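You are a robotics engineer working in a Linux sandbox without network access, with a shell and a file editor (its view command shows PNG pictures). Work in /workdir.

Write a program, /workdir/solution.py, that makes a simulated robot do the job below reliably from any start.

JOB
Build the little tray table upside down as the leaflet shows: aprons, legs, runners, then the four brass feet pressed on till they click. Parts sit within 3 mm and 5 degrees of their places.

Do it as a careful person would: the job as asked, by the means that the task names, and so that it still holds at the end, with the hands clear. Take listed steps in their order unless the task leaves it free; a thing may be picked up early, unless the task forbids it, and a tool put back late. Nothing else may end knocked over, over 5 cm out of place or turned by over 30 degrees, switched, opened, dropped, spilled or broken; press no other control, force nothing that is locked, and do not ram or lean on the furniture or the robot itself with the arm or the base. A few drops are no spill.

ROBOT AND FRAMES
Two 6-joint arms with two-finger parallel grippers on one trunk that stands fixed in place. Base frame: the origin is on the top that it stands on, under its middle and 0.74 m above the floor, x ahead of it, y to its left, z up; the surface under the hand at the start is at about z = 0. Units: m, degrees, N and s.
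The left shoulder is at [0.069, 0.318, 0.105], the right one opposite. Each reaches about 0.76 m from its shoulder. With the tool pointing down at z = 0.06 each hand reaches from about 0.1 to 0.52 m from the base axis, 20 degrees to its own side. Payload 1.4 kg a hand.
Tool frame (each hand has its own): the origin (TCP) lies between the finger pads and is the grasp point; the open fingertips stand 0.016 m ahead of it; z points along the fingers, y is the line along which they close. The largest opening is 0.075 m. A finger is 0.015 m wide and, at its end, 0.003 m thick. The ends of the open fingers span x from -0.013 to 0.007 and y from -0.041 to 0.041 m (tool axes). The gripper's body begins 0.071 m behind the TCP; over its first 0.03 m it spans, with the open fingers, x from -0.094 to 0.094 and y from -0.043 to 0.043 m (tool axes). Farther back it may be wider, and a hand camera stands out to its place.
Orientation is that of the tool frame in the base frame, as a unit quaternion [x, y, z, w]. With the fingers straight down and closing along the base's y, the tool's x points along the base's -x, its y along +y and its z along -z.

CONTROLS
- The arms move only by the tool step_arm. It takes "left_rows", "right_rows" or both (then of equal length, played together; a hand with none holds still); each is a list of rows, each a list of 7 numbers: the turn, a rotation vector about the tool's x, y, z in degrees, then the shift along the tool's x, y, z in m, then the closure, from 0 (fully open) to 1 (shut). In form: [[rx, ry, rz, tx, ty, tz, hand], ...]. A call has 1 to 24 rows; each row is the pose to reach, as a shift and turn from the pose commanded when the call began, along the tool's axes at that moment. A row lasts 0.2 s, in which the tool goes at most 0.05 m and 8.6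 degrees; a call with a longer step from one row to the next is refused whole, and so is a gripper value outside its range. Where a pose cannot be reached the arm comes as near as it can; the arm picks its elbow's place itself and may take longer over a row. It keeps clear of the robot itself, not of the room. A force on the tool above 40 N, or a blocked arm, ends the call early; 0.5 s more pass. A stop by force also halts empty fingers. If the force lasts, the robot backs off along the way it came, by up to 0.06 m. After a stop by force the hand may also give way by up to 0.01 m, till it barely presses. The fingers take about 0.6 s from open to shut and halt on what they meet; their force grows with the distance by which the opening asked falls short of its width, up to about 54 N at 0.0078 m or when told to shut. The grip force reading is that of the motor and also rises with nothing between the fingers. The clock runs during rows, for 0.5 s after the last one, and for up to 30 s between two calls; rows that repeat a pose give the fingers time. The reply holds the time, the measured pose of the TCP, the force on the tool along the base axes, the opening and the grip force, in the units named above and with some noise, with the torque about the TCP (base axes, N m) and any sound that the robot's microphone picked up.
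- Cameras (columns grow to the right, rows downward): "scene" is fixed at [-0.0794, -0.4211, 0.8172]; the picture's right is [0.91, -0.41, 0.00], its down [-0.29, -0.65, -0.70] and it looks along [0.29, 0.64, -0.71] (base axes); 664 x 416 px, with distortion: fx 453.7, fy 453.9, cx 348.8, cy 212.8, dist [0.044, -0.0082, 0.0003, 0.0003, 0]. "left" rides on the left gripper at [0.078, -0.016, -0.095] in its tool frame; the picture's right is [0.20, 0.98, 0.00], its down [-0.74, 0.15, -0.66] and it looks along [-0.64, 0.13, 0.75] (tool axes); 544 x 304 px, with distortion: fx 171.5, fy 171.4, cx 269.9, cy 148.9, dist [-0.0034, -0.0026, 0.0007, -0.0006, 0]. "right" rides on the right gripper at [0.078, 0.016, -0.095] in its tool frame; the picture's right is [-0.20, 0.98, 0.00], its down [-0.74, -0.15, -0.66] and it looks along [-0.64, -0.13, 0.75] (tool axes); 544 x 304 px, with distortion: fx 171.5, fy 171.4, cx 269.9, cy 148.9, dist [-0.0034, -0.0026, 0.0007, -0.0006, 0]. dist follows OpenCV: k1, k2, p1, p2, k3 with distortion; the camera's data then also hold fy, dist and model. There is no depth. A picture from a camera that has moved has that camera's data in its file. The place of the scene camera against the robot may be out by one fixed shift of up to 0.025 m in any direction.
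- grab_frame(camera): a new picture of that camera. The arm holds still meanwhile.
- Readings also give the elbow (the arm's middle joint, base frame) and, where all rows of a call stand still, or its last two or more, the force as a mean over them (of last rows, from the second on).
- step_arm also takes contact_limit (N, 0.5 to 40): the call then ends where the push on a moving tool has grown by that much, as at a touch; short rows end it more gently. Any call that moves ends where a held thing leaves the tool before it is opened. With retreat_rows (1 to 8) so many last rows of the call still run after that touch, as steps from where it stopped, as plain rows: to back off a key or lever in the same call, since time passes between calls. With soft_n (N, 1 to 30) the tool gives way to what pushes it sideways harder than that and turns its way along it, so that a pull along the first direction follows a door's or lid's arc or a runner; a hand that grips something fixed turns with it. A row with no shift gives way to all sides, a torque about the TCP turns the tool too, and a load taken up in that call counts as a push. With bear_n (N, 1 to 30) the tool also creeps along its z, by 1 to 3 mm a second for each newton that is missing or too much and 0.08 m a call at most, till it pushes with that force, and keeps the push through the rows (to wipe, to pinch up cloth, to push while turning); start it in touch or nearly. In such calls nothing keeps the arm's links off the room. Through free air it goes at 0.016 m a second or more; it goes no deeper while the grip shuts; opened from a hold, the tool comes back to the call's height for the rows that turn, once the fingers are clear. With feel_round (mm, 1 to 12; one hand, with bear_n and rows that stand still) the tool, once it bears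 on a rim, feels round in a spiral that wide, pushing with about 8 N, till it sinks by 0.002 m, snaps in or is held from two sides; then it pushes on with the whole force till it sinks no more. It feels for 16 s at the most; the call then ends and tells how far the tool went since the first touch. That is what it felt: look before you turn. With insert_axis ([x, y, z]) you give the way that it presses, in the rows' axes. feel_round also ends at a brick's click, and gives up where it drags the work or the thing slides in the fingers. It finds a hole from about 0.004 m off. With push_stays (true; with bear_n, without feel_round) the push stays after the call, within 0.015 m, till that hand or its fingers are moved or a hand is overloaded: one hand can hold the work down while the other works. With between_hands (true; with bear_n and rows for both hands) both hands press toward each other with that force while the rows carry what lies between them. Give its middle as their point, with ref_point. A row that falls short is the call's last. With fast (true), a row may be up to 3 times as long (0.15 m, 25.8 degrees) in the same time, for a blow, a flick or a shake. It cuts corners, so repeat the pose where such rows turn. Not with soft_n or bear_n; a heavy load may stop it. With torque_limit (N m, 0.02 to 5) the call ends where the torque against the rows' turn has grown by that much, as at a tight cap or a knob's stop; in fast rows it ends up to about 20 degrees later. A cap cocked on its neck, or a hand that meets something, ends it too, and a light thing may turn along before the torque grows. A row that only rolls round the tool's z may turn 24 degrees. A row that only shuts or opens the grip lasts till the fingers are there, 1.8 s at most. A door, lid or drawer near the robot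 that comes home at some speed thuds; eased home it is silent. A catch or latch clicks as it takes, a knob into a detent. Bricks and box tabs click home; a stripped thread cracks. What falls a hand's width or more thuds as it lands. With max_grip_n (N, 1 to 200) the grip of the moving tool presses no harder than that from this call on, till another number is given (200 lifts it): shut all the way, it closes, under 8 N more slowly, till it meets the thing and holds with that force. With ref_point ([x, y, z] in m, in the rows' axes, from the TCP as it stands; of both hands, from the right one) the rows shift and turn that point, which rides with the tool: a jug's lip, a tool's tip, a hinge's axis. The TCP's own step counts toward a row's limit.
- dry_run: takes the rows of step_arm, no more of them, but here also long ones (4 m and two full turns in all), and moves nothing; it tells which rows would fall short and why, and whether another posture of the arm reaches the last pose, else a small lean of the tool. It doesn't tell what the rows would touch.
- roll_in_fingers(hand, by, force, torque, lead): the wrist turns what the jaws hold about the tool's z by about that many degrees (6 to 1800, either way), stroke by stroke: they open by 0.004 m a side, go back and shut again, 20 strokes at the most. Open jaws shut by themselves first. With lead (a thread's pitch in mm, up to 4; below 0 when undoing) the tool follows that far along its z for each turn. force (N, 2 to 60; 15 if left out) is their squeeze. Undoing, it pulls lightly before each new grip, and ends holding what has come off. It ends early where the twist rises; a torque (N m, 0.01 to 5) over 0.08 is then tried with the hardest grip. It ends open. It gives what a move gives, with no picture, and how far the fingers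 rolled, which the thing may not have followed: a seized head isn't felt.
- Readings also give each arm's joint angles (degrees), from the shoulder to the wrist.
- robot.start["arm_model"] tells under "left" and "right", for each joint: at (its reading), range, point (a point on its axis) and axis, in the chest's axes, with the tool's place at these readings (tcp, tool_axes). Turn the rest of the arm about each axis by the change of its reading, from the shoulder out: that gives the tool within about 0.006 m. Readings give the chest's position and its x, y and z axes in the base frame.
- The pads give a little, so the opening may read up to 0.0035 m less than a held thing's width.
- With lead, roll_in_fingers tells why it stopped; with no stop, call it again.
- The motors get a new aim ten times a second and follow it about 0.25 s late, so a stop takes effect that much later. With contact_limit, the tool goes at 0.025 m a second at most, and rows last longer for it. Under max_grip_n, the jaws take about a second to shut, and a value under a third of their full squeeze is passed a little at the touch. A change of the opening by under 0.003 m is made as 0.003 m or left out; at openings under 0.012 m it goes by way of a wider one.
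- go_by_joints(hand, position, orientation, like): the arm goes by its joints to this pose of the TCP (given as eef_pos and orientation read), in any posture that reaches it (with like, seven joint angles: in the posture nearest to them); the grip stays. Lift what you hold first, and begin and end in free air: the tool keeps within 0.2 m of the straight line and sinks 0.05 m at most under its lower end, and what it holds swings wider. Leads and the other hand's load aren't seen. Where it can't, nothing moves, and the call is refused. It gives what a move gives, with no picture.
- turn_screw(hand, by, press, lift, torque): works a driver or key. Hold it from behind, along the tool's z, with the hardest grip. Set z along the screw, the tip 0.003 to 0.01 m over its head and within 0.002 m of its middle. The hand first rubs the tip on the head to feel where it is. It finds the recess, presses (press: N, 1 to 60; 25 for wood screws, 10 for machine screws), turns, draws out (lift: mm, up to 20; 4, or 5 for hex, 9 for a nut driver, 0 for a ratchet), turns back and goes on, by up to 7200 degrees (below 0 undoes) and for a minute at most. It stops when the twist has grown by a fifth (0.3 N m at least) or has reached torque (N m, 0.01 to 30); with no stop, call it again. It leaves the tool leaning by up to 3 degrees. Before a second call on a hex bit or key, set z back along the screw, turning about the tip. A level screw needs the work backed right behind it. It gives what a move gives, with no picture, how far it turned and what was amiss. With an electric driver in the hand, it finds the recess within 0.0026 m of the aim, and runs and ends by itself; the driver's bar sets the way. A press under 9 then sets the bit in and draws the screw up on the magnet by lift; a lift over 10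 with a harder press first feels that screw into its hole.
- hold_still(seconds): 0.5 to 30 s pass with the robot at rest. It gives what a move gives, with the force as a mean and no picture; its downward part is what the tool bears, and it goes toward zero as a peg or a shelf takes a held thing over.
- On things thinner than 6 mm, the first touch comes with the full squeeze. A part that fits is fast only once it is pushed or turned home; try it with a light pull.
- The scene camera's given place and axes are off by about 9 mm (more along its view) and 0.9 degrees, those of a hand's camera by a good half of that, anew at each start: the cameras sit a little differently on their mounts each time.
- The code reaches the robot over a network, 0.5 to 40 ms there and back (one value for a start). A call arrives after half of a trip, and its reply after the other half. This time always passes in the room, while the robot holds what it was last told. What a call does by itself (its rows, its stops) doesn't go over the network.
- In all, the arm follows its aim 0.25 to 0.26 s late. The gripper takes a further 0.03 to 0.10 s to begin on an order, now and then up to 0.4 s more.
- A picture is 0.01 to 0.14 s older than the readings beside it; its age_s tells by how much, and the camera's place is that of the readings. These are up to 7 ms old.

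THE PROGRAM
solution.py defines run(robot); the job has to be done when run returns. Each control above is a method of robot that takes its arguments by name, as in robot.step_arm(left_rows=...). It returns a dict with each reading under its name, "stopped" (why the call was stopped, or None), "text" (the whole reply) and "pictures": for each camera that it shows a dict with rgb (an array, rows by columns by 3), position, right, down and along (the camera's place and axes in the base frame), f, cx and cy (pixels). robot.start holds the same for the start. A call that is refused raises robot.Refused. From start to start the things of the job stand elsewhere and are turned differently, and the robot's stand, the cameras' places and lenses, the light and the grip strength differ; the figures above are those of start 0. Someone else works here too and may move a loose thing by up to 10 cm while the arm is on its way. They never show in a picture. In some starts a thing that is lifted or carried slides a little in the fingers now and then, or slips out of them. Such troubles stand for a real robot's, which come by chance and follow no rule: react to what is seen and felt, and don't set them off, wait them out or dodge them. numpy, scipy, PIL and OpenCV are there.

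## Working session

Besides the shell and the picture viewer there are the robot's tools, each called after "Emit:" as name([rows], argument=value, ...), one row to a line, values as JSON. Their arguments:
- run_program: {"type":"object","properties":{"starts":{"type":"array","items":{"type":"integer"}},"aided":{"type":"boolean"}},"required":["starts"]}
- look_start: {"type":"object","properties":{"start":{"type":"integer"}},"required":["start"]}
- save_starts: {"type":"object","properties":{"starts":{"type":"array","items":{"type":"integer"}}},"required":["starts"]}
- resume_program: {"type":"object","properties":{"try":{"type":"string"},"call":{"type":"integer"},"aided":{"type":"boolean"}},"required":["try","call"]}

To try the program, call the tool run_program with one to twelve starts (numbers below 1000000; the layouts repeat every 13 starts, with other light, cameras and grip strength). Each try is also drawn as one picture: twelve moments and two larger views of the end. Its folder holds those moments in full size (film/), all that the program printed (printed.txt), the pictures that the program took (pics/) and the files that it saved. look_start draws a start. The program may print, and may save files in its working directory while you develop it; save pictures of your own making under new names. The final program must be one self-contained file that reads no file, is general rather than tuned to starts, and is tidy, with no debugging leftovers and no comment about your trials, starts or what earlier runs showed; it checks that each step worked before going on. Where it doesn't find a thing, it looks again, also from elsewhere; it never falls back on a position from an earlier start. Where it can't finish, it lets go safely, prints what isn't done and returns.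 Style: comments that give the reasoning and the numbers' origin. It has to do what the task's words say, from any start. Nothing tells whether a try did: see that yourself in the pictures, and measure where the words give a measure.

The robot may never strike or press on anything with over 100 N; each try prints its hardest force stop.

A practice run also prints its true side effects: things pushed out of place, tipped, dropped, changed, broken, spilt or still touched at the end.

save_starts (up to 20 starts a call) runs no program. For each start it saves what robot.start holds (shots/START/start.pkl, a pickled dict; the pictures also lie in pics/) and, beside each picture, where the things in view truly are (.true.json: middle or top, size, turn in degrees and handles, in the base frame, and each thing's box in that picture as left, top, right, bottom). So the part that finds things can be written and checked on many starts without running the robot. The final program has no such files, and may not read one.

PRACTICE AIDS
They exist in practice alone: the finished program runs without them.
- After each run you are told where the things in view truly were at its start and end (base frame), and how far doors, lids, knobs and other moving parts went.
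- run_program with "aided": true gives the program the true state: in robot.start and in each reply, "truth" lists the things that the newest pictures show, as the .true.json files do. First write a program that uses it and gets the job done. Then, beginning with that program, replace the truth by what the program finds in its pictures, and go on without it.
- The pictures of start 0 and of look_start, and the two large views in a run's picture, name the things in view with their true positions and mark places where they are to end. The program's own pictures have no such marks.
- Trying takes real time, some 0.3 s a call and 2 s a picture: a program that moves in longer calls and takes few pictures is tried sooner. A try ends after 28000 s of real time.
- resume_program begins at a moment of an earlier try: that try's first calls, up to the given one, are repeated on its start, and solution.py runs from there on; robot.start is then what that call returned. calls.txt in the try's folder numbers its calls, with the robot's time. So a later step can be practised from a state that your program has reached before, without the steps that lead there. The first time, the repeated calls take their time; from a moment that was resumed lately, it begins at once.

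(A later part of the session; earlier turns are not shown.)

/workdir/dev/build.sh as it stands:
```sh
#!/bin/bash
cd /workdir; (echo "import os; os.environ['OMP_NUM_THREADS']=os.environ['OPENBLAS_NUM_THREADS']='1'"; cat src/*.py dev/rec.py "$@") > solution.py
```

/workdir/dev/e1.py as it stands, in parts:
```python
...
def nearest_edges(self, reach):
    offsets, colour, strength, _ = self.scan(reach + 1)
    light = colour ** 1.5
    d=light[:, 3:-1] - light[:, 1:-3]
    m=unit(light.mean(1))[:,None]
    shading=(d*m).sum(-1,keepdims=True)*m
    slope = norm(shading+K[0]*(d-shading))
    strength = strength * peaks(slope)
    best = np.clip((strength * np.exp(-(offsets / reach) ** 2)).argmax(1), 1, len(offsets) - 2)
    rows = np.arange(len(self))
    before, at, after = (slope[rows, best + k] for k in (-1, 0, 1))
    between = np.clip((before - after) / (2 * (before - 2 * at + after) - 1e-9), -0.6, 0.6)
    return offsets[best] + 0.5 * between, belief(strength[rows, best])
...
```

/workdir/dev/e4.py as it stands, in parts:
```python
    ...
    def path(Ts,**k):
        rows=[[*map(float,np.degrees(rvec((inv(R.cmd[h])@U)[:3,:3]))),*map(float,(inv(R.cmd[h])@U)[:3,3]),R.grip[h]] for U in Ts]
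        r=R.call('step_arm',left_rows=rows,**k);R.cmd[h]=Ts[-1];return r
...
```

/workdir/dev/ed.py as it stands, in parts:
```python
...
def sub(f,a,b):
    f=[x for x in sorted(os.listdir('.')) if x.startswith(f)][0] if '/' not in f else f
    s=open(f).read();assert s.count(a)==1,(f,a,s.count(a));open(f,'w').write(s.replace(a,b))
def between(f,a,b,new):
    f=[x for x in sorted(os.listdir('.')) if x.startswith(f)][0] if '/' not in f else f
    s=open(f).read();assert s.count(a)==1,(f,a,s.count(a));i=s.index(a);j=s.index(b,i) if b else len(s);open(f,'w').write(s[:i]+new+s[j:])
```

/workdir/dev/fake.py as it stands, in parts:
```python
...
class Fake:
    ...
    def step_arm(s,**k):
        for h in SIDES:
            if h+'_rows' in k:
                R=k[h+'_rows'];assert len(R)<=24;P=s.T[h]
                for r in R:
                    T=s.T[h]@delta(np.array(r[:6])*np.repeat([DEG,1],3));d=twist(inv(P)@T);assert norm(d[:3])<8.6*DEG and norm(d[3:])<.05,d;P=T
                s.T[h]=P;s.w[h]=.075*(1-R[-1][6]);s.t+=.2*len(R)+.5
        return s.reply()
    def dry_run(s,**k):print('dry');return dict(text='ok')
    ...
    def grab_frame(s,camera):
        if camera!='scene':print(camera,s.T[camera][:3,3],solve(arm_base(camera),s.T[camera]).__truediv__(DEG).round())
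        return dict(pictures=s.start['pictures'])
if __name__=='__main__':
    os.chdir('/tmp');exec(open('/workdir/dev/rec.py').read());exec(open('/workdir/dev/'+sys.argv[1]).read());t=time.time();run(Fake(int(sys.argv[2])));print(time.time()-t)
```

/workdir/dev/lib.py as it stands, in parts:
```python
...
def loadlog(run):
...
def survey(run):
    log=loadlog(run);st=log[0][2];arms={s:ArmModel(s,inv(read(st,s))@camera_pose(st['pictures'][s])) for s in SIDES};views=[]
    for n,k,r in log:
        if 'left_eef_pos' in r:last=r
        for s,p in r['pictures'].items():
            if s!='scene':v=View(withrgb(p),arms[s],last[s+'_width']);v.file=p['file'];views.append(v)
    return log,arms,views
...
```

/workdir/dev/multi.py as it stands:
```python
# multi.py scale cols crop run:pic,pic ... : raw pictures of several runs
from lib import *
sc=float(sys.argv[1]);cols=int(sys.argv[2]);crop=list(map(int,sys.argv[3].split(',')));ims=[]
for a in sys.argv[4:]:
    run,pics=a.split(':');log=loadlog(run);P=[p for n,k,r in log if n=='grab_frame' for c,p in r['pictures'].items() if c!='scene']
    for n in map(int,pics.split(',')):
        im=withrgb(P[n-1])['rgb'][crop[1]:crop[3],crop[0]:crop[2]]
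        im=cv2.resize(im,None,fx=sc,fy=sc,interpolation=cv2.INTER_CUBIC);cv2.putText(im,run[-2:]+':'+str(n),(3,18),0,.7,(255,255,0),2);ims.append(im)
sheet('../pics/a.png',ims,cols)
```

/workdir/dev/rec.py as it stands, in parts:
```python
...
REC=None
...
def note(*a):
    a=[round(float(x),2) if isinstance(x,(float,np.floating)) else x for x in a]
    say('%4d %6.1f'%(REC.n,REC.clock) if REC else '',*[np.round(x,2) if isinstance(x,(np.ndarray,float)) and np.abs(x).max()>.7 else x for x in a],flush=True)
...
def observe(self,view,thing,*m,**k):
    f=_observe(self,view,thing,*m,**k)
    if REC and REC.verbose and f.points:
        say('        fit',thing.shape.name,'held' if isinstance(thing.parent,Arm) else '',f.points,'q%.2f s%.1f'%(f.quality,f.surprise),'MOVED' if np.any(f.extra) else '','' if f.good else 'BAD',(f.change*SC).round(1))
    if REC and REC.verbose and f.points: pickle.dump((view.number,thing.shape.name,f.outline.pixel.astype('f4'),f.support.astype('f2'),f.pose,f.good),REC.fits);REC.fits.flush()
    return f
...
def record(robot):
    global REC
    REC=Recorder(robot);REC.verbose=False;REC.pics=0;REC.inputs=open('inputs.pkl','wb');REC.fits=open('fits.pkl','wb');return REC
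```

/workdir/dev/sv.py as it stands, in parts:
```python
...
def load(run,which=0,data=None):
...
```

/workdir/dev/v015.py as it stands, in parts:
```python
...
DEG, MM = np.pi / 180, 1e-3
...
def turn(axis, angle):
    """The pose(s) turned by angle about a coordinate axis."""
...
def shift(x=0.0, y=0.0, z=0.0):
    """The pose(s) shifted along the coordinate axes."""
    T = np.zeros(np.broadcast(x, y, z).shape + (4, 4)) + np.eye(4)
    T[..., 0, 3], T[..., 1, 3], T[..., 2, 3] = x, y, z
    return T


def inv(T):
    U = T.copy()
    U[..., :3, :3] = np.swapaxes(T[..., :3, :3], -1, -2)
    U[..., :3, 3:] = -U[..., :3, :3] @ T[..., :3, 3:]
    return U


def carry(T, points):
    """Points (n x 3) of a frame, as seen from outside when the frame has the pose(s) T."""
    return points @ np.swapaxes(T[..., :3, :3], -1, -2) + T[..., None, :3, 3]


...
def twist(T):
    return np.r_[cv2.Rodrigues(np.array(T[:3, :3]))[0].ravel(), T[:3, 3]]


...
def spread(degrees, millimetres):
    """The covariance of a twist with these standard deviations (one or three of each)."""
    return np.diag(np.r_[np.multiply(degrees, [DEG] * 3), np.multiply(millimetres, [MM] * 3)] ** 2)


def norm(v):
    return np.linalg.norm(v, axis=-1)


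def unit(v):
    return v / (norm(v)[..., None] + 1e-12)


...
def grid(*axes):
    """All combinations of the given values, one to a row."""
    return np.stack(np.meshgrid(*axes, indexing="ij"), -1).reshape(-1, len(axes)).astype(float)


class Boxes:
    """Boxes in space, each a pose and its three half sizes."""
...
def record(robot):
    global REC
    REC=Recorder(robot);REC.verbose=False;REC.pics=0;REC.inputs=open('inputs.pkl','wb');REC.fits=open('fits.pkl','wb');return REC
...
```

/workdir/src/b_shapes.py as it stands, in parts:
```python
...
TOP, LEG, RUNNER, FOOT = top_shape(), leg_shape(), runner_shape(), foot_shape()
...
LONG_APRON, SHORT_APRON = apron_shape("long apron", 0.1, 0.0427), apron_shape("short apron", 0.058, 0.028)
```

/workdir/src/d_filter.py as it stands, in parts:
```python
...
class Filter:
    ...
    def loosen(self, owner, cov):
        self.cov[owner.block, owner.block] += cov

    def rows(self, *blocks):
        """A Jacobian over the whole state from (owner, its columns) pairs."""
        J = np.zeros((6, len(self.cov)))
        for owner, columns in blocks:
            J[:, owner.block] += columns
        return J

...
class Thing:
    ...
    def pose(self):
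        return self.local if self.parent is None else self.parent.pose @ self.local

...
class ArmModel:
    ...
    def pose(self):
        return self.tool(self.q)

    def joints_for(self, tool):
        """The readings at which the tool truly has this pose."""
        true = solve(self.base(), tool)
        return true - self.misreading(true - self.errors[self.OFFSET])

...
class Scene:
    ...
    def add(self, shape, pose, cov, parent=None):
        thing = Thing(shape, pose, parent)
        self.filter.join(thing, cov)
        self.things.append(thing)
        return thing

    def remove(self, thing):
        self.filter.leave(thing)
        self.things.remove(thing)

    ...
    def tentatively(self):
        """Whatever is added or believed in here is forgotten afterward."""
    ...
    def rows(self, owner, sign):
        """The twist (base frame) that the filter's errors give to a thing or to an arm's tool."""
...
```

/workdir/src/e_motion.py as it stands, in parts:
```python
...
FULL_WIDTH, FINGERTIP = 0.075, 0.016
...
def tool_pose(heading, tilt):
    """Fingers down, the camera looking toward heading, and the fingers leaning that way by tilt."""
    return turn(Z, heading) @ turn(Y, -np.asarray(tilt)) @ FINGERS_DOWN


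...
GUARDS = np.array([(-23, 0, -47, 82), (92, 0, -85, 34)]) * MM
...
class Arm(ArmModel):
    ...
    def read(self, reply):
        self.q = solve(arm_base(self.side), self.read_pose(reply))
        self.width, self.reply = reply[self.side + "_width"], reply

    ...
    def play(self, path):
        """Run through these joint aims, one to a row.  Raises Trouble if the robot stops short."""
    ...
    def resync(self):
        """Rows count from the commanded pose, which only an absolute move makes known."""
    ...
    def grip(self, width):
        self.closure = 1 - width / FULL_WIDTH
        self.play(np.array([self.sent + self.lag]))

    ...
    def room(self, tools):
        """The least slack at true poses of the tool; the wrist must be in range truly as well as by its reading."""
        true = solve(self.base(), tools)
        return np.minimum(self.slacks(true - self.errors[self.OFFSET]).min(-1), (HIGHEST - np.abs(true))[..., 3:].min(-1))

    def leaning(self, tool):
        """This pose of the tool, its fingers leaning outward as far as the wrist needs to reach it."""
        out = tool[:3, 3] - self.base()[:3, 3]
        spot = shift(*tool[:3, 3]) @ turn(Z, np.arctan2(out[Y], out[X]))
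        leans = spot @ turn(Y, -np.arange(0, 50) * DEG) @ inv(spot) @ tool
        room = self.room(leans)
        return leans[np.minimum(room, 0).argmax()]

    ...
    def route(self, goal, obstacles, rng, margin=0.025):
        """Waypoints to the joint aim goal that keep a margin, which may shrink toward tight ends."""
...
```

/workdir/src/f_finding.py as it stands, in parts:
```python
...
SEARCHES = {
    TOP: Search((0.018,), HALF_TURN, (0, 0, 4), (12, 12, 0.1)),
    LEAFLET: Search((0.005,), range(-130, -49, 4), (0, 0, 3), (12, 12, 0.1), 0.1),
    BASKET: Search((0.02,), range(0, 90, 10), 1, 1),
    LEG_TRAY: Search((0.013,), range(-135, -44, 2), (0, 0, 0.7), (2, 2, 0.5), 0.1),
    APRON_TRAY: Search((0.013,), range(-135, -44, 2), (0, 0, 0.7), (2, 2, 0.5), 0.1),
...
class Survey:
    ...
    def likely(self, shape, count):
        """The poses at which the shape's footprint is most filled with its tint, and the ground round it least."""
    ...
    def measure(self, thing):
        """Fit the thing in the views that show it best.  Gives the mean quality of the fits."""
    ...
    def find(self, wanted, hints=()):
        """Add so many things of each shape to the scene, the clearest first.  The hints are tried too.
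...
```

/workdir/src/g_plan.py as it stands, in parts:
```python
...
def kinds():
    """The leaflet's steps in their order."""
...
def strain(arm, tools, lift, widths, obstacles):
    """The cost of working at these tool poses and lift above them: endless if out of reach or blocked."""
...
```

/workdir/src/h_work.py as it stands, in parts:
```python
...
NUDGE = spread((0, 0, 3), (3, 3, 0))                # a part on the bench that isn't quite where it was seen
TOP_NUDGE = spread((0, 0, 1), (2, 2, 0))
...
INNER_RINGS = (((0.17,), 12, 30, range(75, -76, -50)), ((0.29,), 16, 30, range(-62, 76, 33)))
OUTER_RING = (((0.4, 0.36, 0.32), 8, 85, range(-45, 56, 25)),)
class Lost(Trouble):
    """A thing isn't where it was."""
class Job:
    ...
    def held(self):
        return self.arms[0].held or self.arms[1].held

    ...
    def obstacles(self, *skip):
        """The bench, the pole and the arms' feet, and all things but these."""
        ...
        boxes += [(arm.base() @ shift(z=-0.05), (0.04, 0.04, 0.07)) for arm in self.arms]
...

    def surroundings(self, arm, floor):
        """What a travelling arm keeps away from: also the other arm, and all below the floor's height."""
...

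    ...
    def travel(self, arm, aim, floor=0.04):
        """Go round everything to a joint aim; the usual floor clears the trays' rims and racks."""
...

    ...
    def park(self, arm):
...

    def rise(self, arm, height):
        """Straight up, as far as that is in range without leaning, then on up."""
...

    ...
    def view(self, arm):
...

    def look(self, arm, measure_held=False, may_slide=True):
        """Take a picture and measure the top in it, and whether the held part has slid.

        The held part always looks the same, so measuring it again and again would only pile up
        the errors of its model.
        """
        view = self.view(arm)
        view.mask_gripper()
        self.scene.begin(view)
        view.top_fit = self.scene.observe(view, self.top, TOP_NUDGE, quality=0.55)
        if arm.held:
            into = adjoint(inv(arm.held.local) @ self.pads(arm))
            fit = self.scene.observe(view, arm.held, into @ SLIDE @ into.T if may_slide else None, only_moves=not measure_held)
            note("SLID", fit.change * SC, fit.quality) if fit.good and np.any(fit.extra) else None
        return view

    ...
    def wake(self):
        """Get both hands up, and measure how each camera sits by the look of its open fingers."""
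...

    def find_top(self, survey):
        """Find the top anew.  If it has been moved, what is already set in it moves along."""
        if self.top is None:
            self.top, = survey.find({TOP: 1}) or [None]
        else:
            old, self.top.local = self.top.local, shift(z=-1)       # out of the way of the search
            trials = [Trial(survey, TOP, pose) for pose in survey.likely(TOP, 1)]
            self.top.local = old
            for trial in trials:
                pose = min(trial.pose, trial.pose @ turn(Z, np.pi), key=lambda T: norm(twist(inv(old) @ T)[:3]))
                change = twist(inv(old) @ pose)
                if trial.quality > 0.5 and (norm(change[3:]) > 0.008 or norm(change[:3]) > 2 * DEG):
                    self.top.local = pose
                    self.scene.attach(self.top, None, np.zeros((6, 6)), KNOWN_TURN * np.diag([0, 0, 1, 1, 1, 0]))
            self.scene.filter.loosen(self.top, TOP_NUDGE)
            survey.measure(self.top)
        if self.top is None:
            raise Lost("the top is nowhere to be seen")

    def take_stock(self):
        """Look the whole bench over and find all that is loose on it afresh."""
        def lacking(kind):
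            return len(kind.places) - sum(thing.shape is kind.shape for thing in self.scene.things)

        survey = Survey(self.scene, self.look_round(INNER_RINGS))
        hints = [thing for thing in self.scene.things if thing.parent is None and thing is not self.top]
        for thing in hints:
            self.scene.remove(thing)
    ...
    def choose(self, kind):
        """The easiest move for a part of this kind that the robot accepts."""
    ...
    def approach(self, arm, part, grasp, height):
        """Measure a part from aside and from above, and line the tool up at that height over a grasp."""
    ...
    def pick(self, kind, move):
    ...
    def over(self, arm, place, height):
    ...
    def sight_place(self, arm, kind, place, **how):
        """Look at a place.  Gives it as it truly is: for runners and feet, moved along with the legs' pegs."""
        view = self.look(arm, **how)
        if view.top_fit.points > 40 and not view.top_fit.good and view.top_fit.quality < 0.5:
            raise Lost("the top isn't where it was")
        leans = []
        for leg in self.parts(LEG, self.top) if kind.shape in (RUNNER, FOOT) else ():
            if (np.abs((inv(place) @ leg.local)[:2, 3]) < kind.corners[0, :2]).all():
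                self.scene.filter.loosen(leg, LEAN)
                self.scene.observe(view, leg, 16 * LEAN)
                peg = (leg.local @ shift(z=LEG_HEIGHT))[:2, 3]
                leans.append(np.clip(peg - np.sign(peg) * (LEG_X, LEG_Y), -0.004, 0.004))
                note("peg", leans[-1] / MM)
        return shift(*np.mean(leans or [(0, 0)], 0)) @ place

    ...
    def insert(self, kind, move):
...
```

```bash
cd /workdir/dev && cat ed.py && cat > /tmp/p1.py <<'E'
import sys;sys.path.insert(0,'/workdir/dev')
from ed import *
sub('c','''        light = colour ** 1.5
        slope = norm(light[:, 3:-1] - light[:, 1:-3])
''','''        light = colour ** 1.5
        change, mean = light[:, 3:-1] - light[:, 1:-3], unit(light.mean(1))[:, None]
        # A soft shadow beside an edge changes only the brightness, so a change of hue counts more.
        slope = norm(change - 0.6 * (change * mean).sum(-1, keepdims=True) * mean)
''')
sub('h','TOP_NUDGE, quality=0.55)','TOP_NUDGE, quality=0.45)')
sub('h','''        if view.top_fit.points > 40 and not view.top_fit.good and view.top_fit.quality < 0.5:
''','''        if view.top_fit.points > 40 and view.top_fit.quality < 0.28:      # in glare 0.45, at a wrong place under 0.2
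''')
between('h','    def find_top(self, survey):','    def take_stock','''    def find_top(self, survey):
        """Find the top anew.  If it has been moved, what is already set in it moves along."""
        def measure_at(pose):
            if pose is not old:
                self.top.local = min(pose, pose @ turn(Z, np.pi), key=lambda T: norm(twist(inv(old) @ T)[:3]))
            self.scene.filter.loosen(self.top, TOP_NUDGE if pose is old else SEARCHES[TOP].cov)
            return survey.measure(self.top)

        def quality_at(pose):
            with self.scene.tentatively():
                return measure_at(pose) + 0.1 * (pose is old)

        if self.top is None:
            self.top, = survey.find({TOP: 1}) or [None]
            if self.top is None:
                raise Lost("the top is nowhere to be seen")
        else:
            old = self.top.local
            with self.scene.tentatively():
                self.top.local = shift(z=-1)        # out of the way of the search
                poses = survey.likely(TOP, 1)
            measure_at(max([old, *poses], key=quality_at))

''')
E
python /tmp/p1.py; ./LL 016_start44 638 648 | grep -v "fit top"; ./LL 016_start44 810 822 | grep pic;  ./LL 016_start44 955 967 | grep pic
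```

```text
import os;os.chdir('/workdir/src')
def sub(f,a,b):
    f=[x for x in sorted(os.listdir('.')) if x.startswith(f)][0] if '/' not in f else f
    s=open(f).read();assert s.count(a)==1,(f,a,s.count(a));open(f,'w').write(s.replace(a,b))
def between(f,a,b,new):
    f=[x for x in sorted(os.listdir('.')) if x.startswith(f)][0] if '/' not in f else f
    s=open(f).read();assert s.count(a)==1,(f,a,s.count(a));i=s.index(a);j=s.index(b,i) if b else len(s);open(f,'w').write(s[:i]+new+s[j:])
 640 1244.8 check foot 15 0.89 True 0.53 463.0
      pic 229 left w29.6
        fit foot  15 q0.88 s0.5 MOVED  [-0.   0.   0.   1.4 -0.3  0.3]
 643 1252.8 check foot 15 0.88 True 0.54 535.0
 643 1252.8 over part [-1.42 -0.02]
      pic 230 left w29.6
        fit foot  17 q0.84 s0.3   [-0.   0.   0.  -0.1 -0.1  0.5]
 645 1257.0 at part [ 0.85  0.14 -0.22]
      pic 231 left w15.6
 648 1260.0 MOVE foot left held [256.96 158.86  56.49] [-82. -66. 119.] True 1.73 [ -3.28  24.94  14.73  -7.29  -1.95 -19.29] 30.0
      pic 232 left w15.6
      pic 291 left w29.6
      pic 292 left w29.6
      pic 293 left w16.8
      pic 294 left w16.8
      pic 345 left w30.0
      pic 346 left w30.0
      pic 347 left w30.0
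      pic 348 left w16.8
      pic 349 left w16.8
```

```bash
cd /workdir/dev && python multi.py 3.5 4 200,50,330,170 016_start44:228,229,230,232,290,291,292,293,344,345,346,347
```

```text
(no output)
```

View /workdir/pics/a.png

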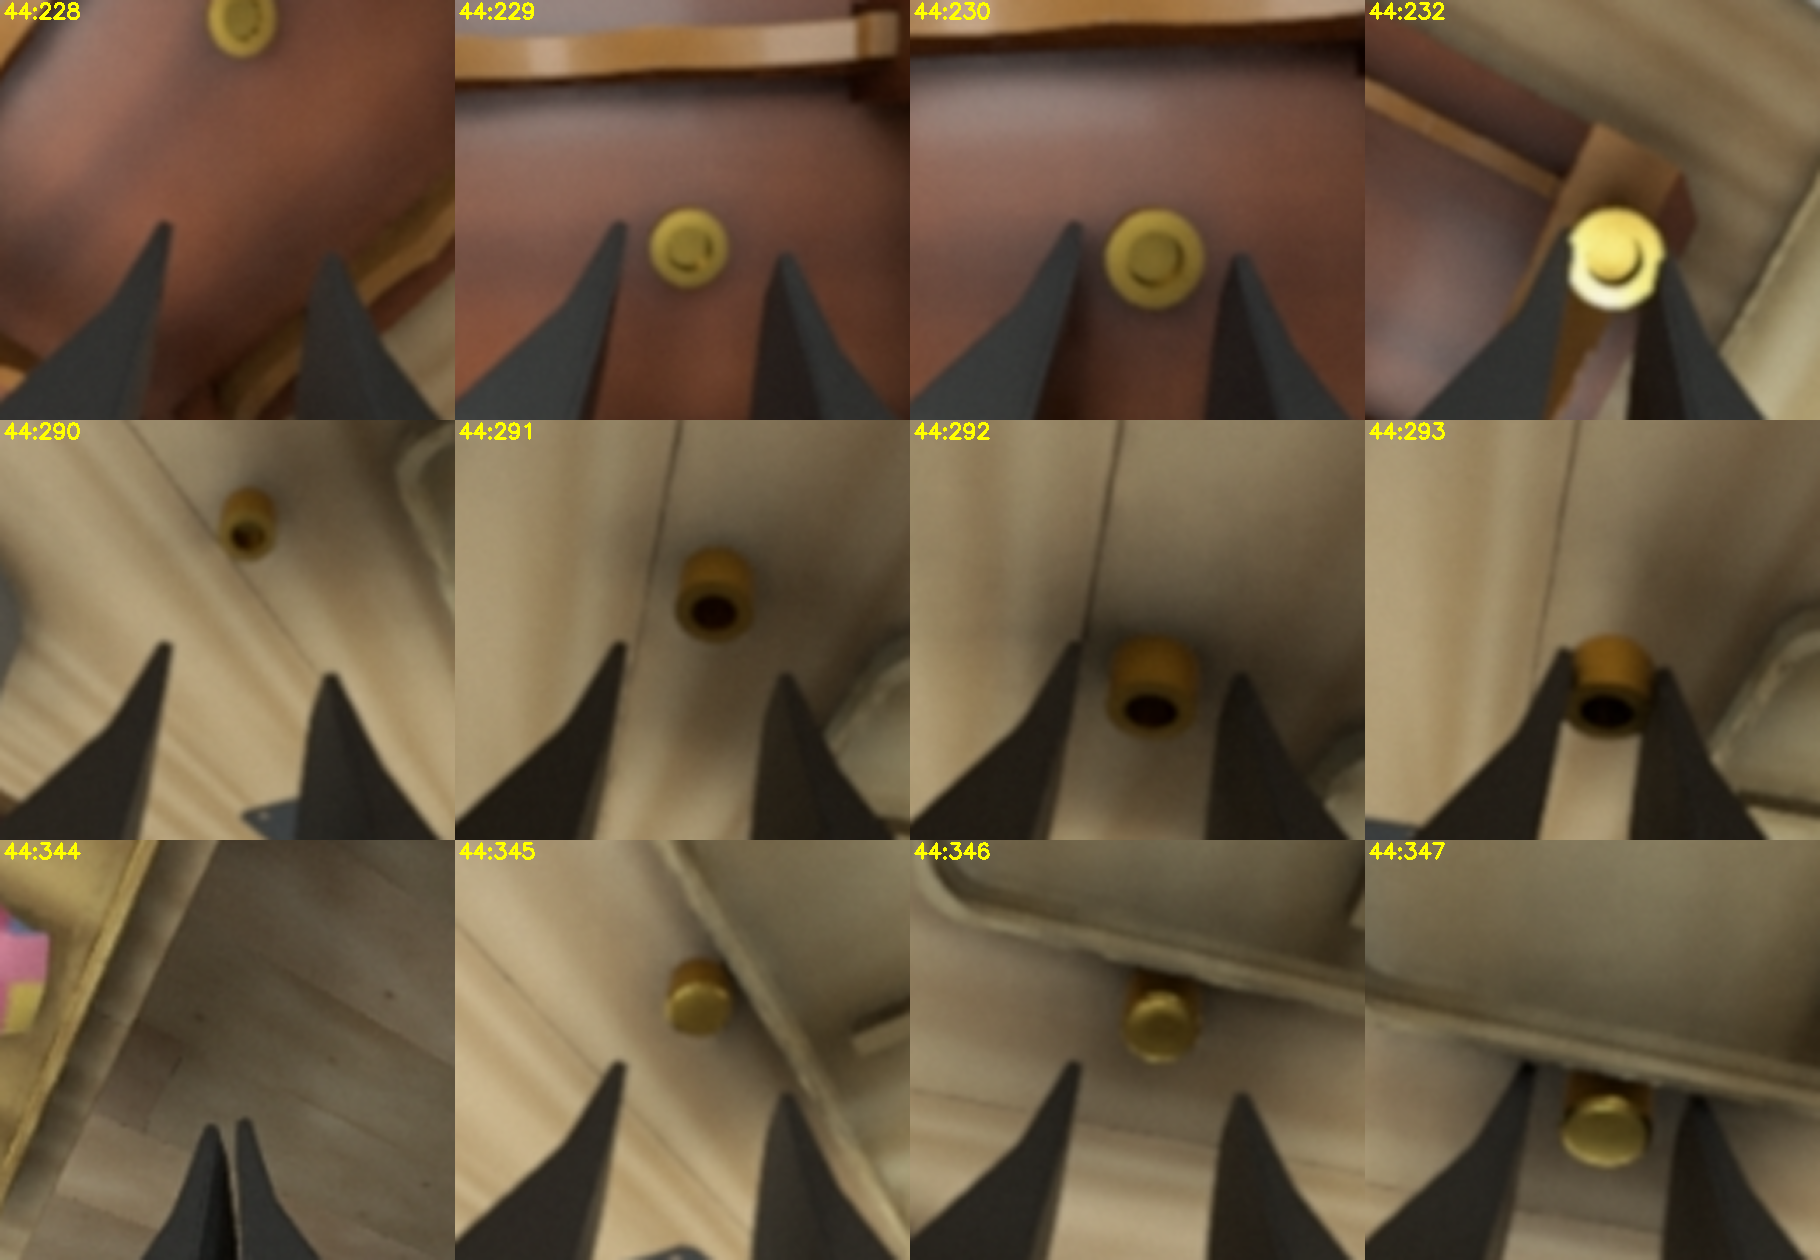

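```bash
cd /workdir/dev && cat > y1.py <<'E'
def run(robot):
    robot=record(robot)
    job=Job(robot);job.wake();B,A=job.arms
    kind=job.kinds[1]
    for tilt in (0,-20,20):
        S=shift(0,.016,.004)@turn(X,90*DEG)
        gs=[inv(S)@turn(Z,h)@shift(-0.051,0,.002)@tool_pose(0,tilt*DEG)@shift(z=-FINGERTIP) for h in (0,np.pi)]
        best=None
        for g in gs:
            x,y,yaw=grid((.24,.28,.32),(0,.05,.1),np.arange(0,360,15)*DEG).T
            P=shift(x,y,.17)@turn(Z,yaw);r=np.minimum(A.room(P@g),B.room(P[:,None,None]@kind.grasps[:,:48]).reshape(len(P),-1).mean(1)+10*DEG)
            if best is None or r.max()>best[0]:best=(r.max(),P[r.argmax()],g)
        r,P,g=best
        print('tilt',tilt,'room',r/DEG,P[:3,3],np.arctan2(P[1,0],P[0,0])/DEG,'A at',g[:3,3]*1e3,'q',A.joints_for(P@g)/DEG)
        job.park(B);A.grip(.032);job.travel(A,A.joints_for(P@g),.1)
        B.grip(.02);job.travel(B,B.joints_for(B.leaning(shift(-.03,.1,.1)@P@kind.grasps[0,5])),.1)
        robot.grab_frame(camera='scene');robot.grab_frame(camera='left')
        for t in range(2):
            for k in [k for k in range(48) if k%12 in (1,5,9)]:
                G=kind.grasps[t,k];T=P@G
                if B.room(T)<0:continue
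                path=np.array([B.joints_for(B.leaning(shift(z=h)@T)) for h in (.12,.1,.08,.06,.05,.04,.03,.02,.01,0)])
                txt=robot.dry_run(**B.rows(path,B.closure))['text']
                ga=carry(g,GUARDS[:,:3]);gb=carry(G,GUARDS[:,:3])
                print(t,k,(G[:3,3]*1e3).round(),'guard d',(norm(ga[:,None]-gb)*1e3).round().ravel(),txt[:230] if 'short' in txt else 'ok')
E
cd /workdir && bash dev/build.sh dev/y1.py
```

```text
(no output)
```

Emit:
run_program(starts=[40], aided=true)

```text
start 40: the program ran to its end; ended at 76 s after 55 calls; force stops 0; side effects: none; picture: runs/017_start40/film.png
truly, at the start (base frame, m): tray table top middle [0.297, 0.127, 0.009], turned -95.0 degrees; long apron middle [0.367, -0.171, 0.021], turned -93.0 degrees; short apron middle [0.277, -0.166, 0.021], turned -93.0 degrees; foot runner middle [0.268, 0.491, 0.011], turned -89.0 degrees; long apron middle [0.412, -0.174, 0.021], turned -93.0 degrees; short apron middle [0.322, -0.168, 0.021], turned -93.0 degrees; foot runner middle [0.196, -0.12, 0.019], turned 81.0 degrees; forked leg middle [0.375, 0.55, 0.064], turned -90.0 degrees; forked leg middle [0.375, 0.48, 0.064], turned -90.0 degrees; forked leg middle [0.375, 0.41, 0.064], turned -90.0 degrees; forked leg middle [0.375, 0.34, 0.064], turned -90.0 degrees; brass foot middle [0.301, 0.608, 0.007], turned 86.0 degrees; brass foot middle [0.165, 0.39, 0.007], turned -131.0 degrees; brass foot middle [0.34, 0.448, 0.012], turned -93.0 degrees; brass foot middle [0.452, 0.425, 0.007], turned -15.0 degrees; patchwork cloth middle [0.329, -0.433, 0.024], its own corners [[0.332, -0.445, 0.006], [0.3, -0.549, 0.006], [0.359, -0.396, 0.031], [0.298, -0.38, 0.014]],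 15% lying open
truly, at the end (base frame, m): tray table top middle [0.297, 0.127, 0.009], turned -95.0 degrees; long apron middle [0.367, -0.171, 0.021], turned -93.0 degrees; foot runner middle [0.268, 0.491, 0.011], turned -89.0 degrees; long apron middle [0.412, -0.174, 0.021], turned -93.0 degrees; short apron middle [0.322, -0.168, 0.021], turned -93.0 degrees; foot runner middle [0.196, -0.12, 0.019], turned 81.0 degrees; forked leg middle [0.375, 0.55, 0.064], turned -90.0 degrees; forked leg middle [0.375, 0.48, 0.064], turned -90.0 degrees; forked leg middle [0.375, 0.41, 0.064], turned -90.0 degrees; forked leg middle [0.375, 0.34, 0.064], turned -90.0 degrees; brass foot middle [0.165, 0.39, 0.007], turned -131.0 degrees; brass foot middle [0.34, 0.448, 0.012], turned -93.0 degrees; brass foot middle [0.452, 0.425, 0.007], turned -15.0 degrees; apron tray middle [0.317, -0.168, 0.008], turned -93.0 degrees; tray table leaflet middle [0.579, 0.131, 0.133], turned -90.0 degrees; leg tray middle [0.31, 0.445, 0.012], turned -90.0 degrees
tilt 0 room 1.7778329889654287 [0.24 0.1  0.17] -165.0 A at [-51.  14.  16.] q [ 44.139   12.2985 136.8662 -60.6228  60.8559  88.7844]
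0 1 [ 5.  0. 30.] guard d [106. 141. 217. 184.] ok
0 13 [-15.   0.  30.] guard d [ 94. 146. 200. 175.] ok
0 25 [-31.   0.  30.] guard d [ 86. 151. 187. 169.] ok
1 9 [ 5. -0. 30.] guard d [ 94. 173. 186. 289.] left hand would fall short: row 1, 2, 3 (row 1: joint 4, 6 at its end (1 is at the shoulder); short by 0.101 m and 170.0 degrees; another posture of the arm reaches the last pose)
1 45 [-15.   0.  30.] guard d [ 90. 156. 171. 271.] left hand would fall short: row 1, 2 (row 1: joint 6 at its end (1 is at the shoulder); short by 0.103 m and 172.0 degrees; another posture of the arm reaches the last pose)
tilt -20 room 1.7778329889654287 [0.24 0.1  0.17] -165.0 A at [-45.5277  13.0351  16.    ] q [ 54.3564   5.4334 144.8472 -61.2905  30.6444  89.1971]
0 1 [ 5.  0. 30.] guard d [ 87. 141. 198. 184.] ok
0 13 [-15.   0.  30.] guard d [ 77. 149. 184. 179.] ok
0 25 [-31.   0.  30.] guard d [ 72. 156. 173. 177.] ok
1 9 [ 5. -0. 30.] guard d [ 82. 151. 174. 264.] left hand would fall short: row 1, 2, 3 (row 1: joint 6 at its end (1 is at the shoulder); short by 0.101 m and 170.0 degrees; another posture of the arm reaches the last pose)
1 45 [-15.   0.  30.] guard d [ 83. 135. 163. 247.] left hand would fall short: row 1, 2 (row 1: joint 6 at its end (1 is at the shoulder); short by 0.103 m and 172.0 degrees; another posture of the arm reaches the last pose)
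tilt 20 room 1.7778329889654287 [0.24 0.1  0.17] -165.0 A at [56.4723 13.0351 16.    ] q [ 51.9091  -1.6439 152.2886 -61.6141  33.0918 -90.7985]
0 1 [ 5.  0. 30.] guard d [ 82. 174. 151. 264.] ok
0 13 [-15.   0.  30.] guard d [ 87. 187. 169. 281.] ok
0 25 [-31.   0.  30.] guard d [ 93. 198. 183. 295.] ok
1 9 [ 5. -0. 30.] guard d [106. 114. 194. 101.] left hand would fall short: row 1, 2, 3 (row 1: joint 6 at its end (1 is at the shoulder); short by 0.101 m and 171.0 degrees; another posture of the arm reaches the last pose)
1 45 [-15.   0.  30.] guard d [117. 103. 212. 113.] left hand would fall short: row 1, 2 (row 1: joint 6 at its end (1 is at the shoulder); short by 0.102 m and 172.0 degrees; another posture of the arm reaches the last pose)
```

```bash
cd /workdir/dev && cat pl.py; cat v2.py | head -60; cat fake.py | head -40; python - <<'E'
from lib import *
log=loadlog('016_start45')
for n,k,r in log[::-1]:
    t=[t for t in r.get('truth') or [] if t['name']=='short apron' and t['centre'][1]<-.5]
    if t:print(t);break
E
```

```text
# the whole plan on a recorded survey, with moves taken as done
from sv import *
import lib,resource
from fake import Fake
def job(run,which=0,data=None):
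    log,wake,out=data or surveys(run);R=Fake(0);R.start=dict(log[0][2]);R.dry_run=lambda **k:dict(text='ok');R.go_by_joints=lambda **k:dict(R.start,stopped=None)
    J=Job(R);arms={a.side:a for a in J.arms}
    for i,s,p,w,t in wake:J.scene.observe(View(withrgb(p),arms[s],w),Thing(fingers_shape(FULL_WIDTH),np.eye(4),arms[s]))
    V=[];J.truth=[]
    for i,s,p,w,tr in out[which]:
        v=View(withrgb(p),arms[s],w);v.mask_gripper();V.append(v)
        J.truth+=[t for t in tr if not any(o['name']==t['name'] and norm(np.subtract(o['centre'],t['centre']))<.004 for o in J.truth)]
    cut=[i for i in range(1,len(V)) if V[i].arm.side=='left' and V[i-1].arm.side=='right'][0]
    for s,a in arms.items():a.bench_colour=bench_colour([v for v in V[:cut] if v.arm is a])
    J.look_round=lambda rings:V[:cut] if rings is INNER_RINGS else V[cut:]
    return J
def cached(run):
    f=f'/tmp/job_{run}.pkl'
    if not os.path.exists(f) or '-f' in sys.argv:
        J=job(run);t=time.time();J.take_stock();print(run,'stock %.0f'%(time.time()-t),len(J.scene.things))
        pickle.dump(([a.errors for a in J.arms],[(t.shape.name,t.pose) for t in J.scene.things]),open(f,'wb'))
    E,T=pickle.load(open(f,'rb'));log0=next(stream(f'../runs/{run}/log.pkl'));R=Fake(0);R.start=dict(log0[2]);R.dry_run=lambda **k:dict(text='ok');R.go_by_joints=lambda **k:dict(R.start,stopped=None)
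    J=Job(R);ALL={s.name:s for s in SEARCHES}
    for a,e in zip(J.arms,E):a.errors=e;a.width=.02
    for n,P in T:J.scene.add(ALL[n],P,spread(.2,1))
    J.top=J.parts(TOP,None)[0];return J
if __name__=='__main__':
  for run in [r for a in sys.argv[1:] if a[0]!='-' for r in RUNS(a)]:
    J=cached(run);print(run)
    for n in range(40):
        kind=J.next_kind()
        if kind is None:break
        t=time.time()
        try:m=J.choose(kind)
        except Trouble as e:print('   !!!',e);break
        g=twist(inv(tool_pose(0,0))@m.grasp)*SC;tip=(m.grasp@shift(z=FINGERTIP))[:3,3]/MM
        print('   %-11s %s %s cost %.1f tip %s tilt %.0f open %.0f %s cpu %.1f'%(kind.shape.name,m.arm.side[0],(m.part.pose[:2,3]/MM).round(),m.cost,tip.round(),np.arcsin(m.grasp[2,0])/DEG,m.opening/MM,'' if m.final else 'VIA %s'%(m.goal[:3,3]/MM).round(),time.time()-t))
        if m.final:m.part.local=m.goal;m.part.parent=J.top
        else:m.part.local=m.goal
  print('rss',resource.getrusage(0).ru_maxrss/1024)
# trays and parts found offline, against the truth
from sv import *
import lib
NAMES={**KIND,'leg tray':LEG_TRAY,'apron tray':APRON_TRAY}
if '-v' in sys.argv:lib.note=lambda *a:print('     ',*[np.round(x,2) if isinstance(x,(np.ndarray,np.floating,float)) else x for x in a])
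for run in [r for a in sys.argv[1:] if a[0]!='-' for r in RUNS(a)]:
    S,V,T=load(run,0);O=Survey(S,V);t0=time.time();top,=O.find({TOP:1});O.find({LEAFLET:1,BASKET:1});t1=time.time();trays=O.find({LEG_TRAY:1,APRON_TRAY:1});t2=time.time()
    if '-p' in sys.argv:
        for w in ({LONG_APRON:2,SHORT_APRON:2,RUNNER:2},{LEG:4},{FOOT:4}):O.find(w)
    fix=tofix(T,top);print(run,'cpu %.0f %.0f %.0f'%(t1-t0,t2-t1,time.time()-t2),len(S.things))
    for th in S.things:
        c=[t for t in T if NAMES.get(t['name']) is th.shape]
        if not c or th is top:continue
        P=fix@th.pose;h=c[0]['size'][2]/2;ctr=carry(P,np.array([[0,0,h]]))[0];t=min(c,key=lambda t:norm(ctr-t['centre']));per=90 if th.shape is LEG else 180
        e=(ctr-t['centre'])/MM;dy=(np.arctan2(P[1,0],P[0,0])/DEG-t['yaw']+per/2)%per-per/2
        rel=''
        if th.shape is FOOT:
            tr=[x for x in trays if x.shape is LEG_TRAY][0];tt=truepose([t for t in T if t['name']=='leg tray'][0]);rel=((inv(tr.pose)@th.pose)[:2,3]-carry(inv(tt),np.array([t['centre']]))[0,:2])/MM;rel=rel.round(1)
        print('   %-12s'%th.shape.name,e.round(1),'' if th.shape is FOOT else round(dy,1),rel)
# kinematic stand-in, to catch programming errors before a run
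from lib import *
class Fake:
    class Refused(Exception):pass
    def __init__(s,n):
        s.start=pickle.load(open(f'/workdir/shots/{n}/start.pkl','rb'));s.T={h:read(s.start,h) for h in SIDES};s.w={h:.075 for h in SIDES};s.t=0;s.rows=0
    def reply(s):
        r=dict(s.start);r['stopped']=None;r['clock']=s.t
        for h in SIDES:r[h+'_eef_pos']=s.T[h][:3,3].tolist();r[h+'_orientation']=Rotation.from_matrix(s.T[h][:3,:3]).as_quat().tolist();r[h+'_width']=s.w[h]
        return r
    def step_arm(s,**k):
        for h in SIDES:
            if h+'_rows' in k:
                R=k[h+'_rows'];assert len(R)<=24;P=s.T[h]
                for r in R:
                    T=s.T[h]@delta(np.array(r[:6])*np.repeat([DEG,1],3));d=twist(inv(P)@T);assert norm(d[:3])<8.6*DEG and norm(d[3:])<.05,d;P=T
                s.T[h]=P;s.w[h]=.075*(1-R[-1][6]);s.t+=.2*len(R)+.5
        return s.reply()
    def dry_run(s,**k):print('dry');return dict(text='ok')
    def go_by_joints(s,**k):return s.reply()
    def grab_frame(s,camera):
        if camera!='scene':print(camera,s.T[camera][:3,3],solve(arm_base(camera),s.T[camera]).__truediv__(DEG).round())
        return dict(pictures=s.start['pictures'])
if __name__=='__main__':
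    os.chdir('/tmp');exec(open('/workdir/dev/rec.py').read());exec(open('/workdir/dev/'+sys.argv[1]).read());t=time.time();run(Fake(int(sys.argv[2])));print(time.time()-t)
[{'name': 'short apron', 'centre': [0.198, -0.559, 0.016], 'size': [0.116, 0.008, 0.032], 'yaw': -77.0, 'tilt': 60, 'foot_top_z': [0.004, 0.028]}]
```

```bash
cd /workdir/dev && cat >> rec.py <<'E'
_round=Job.look_round
def look_round(self,rings,*a,**k):
    if rings is INNER_RINGS and REC:
        T=self.scene.things;own=self.scene.filter.owners
        pickle.dump(('state',dict(n=REC.n,arms=[dict(errors=a.errors,q=a.q,aim=a.aim,seen_at=a.seen_at,bench_colour=a.bench_colour,width=a.width) for a in self.arms],
            things=[(t.shape.name,t.local,None if t.parent is None else own.index(t.parent)) for t in own[2:]],cov=self.scene.filter.cov,setbacks=self.setbacks)),REC.states)
    views=_round(self,rings,*a,**k)
    if REC:pickle.dump(('views',[(v.number,v.arm.side,v.width) for v in views]),REC.states);REC.states.flush()
    return views
Job.look_round=look_round
E
sed -i "s/REC.pics=0;/REC.pics=0;REC.states=open('states.pkl','wb');/" rec.py
cat > slip.py <<'E'
# practice only: lets the held part go somewhere along its way
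SLIPRNG=np.random.default_rng(int(time.time()))
def slip(job,arm,aim,floor=0.04):
    arm.resync();arm.lag,arm.lag_looks=np.zeros(6),0
    stops=[arm.aim,*arm.route(aim,job.surroundings(arm,floor),job.rng)]
    path=np.vstack([arm.between(a,b,.04) for a,b in zip(stops,stops[1:])])
    k=int(SLIPRNG.integers(0,len(path)));first=max(0,k-12)
    if first:arm.play(path[:first])
    aims=path[first:k+3];rows=arm.rows(aims,1)
    for r in rows[arm.side+'_rows'][max(0,k-first-1):]:r[6]=1-(arm.width+.008)/FULL_WIDTH
    arm.read(arm.robot.step_arm(**rows));arm.aim=arm.sent=aims[-1]
    note('DROPPED',arm.held.shape.name,k,len(path),arm.held.pose[:3,3]/MM)
    arm.grip(0)
E
cat > y2.py <<'E'
def run(robot):
    robot=record(robot);job=Job(robot);job.wake();job.take_stock()
    for shapes in ([LONG_APRON,LEG,FOOT,RUNNER],[SHORT_APRON,LEG,FOOT,FOOT],[LONG_APRON,SHORT_APRON,LEG,RUNNER,FOOT]):
        for shape in shapes:
            kind=next(k for k in job.kinds if k.shape is shape)
            try:
                move=job.choose(kind);job.pick(kind,move);arm=move.arm;job.park(arm.other)
                goal=job.over(arm,move.goal,kind.entry+.025) if move.final else shift(z=.08)@move.goal@inv(arm.held.local)
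                slip(job,arm,arm.joints_for(arm.leaning(goal)))
            except Trouble as e:note('TROUBLE',e)
            for arm in job.arms:
                if arm.held:job.scene.remove(arm.held);arm.held=None
                if arm.pose[Z,3]<.15:
                    try:job.rise(arm,.04)
                    except Trouble as e:note('TROUBLE',e)
        job.setbacks=1
        job.look_round(INNER_RINGS);job.look_round(OUTER_RING)
    # close views of the feet, placed by the truth
    seen=[]
    for name,k,r in stream_log():
        for t in r.get('truth') or []:
            if name=='grab_frame':seen=[s for s in seen if s['name']!=t['name'] or norm(np.subtract(s['centre'],t['centre']))>.004]+[dict(t,clock=r.get('clock'))]
    top=[t for t in seen if t['name']=='tray table top'][-1];off=job.top.pose[:3,3]+(0,0,.009)-top['centre']
    kind=job.kinds[-1];job.check=lambda view,part,move=None:job.scene.observe(view,part,NUDGE,quality=.3)
    for t in [t for t in seen if t['name']=='brass foot'][-4:]:
        note('FOOT',t)
        part=job.scene.add(FOOT,shift(*(t['centre']+off-(0,0,.0065))),spread((.3,.3,0),(3,3,2)))
        for rep in range(2):
            try:
                c=np.array([strain(a,part.pose@shift(z=.02)@kind.grasps,.02,kind.openings,Boxes(job.obstacles(part)))+kind.dislike*.2+SLIPRNG.uniform(0,2,kind.grasps.shape[:2]) for a in job.arms])
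                a,i,j=np.unravel_index(c.argmin(),c.shape)
                if c.min()<np.inf:job.arms[a].grip(.03);job.approach(job.arms[a],part,kind.grasps[i,j],.04);job.rise(job.arms[a],.04)
            except Trouble as e:note('TROUBLE',e)
        job.scene.remove(part)
    robot.grab_frame(camera='scene')
def stream_log():
    f=open('log.pkl','rb')
    while True:
        try:yield pickle.load(f)
        except EOFError:return
E
cd /workdir && bash dev/build.sh dev/slip.py dev/y2.py
```

```text
(no output)
```

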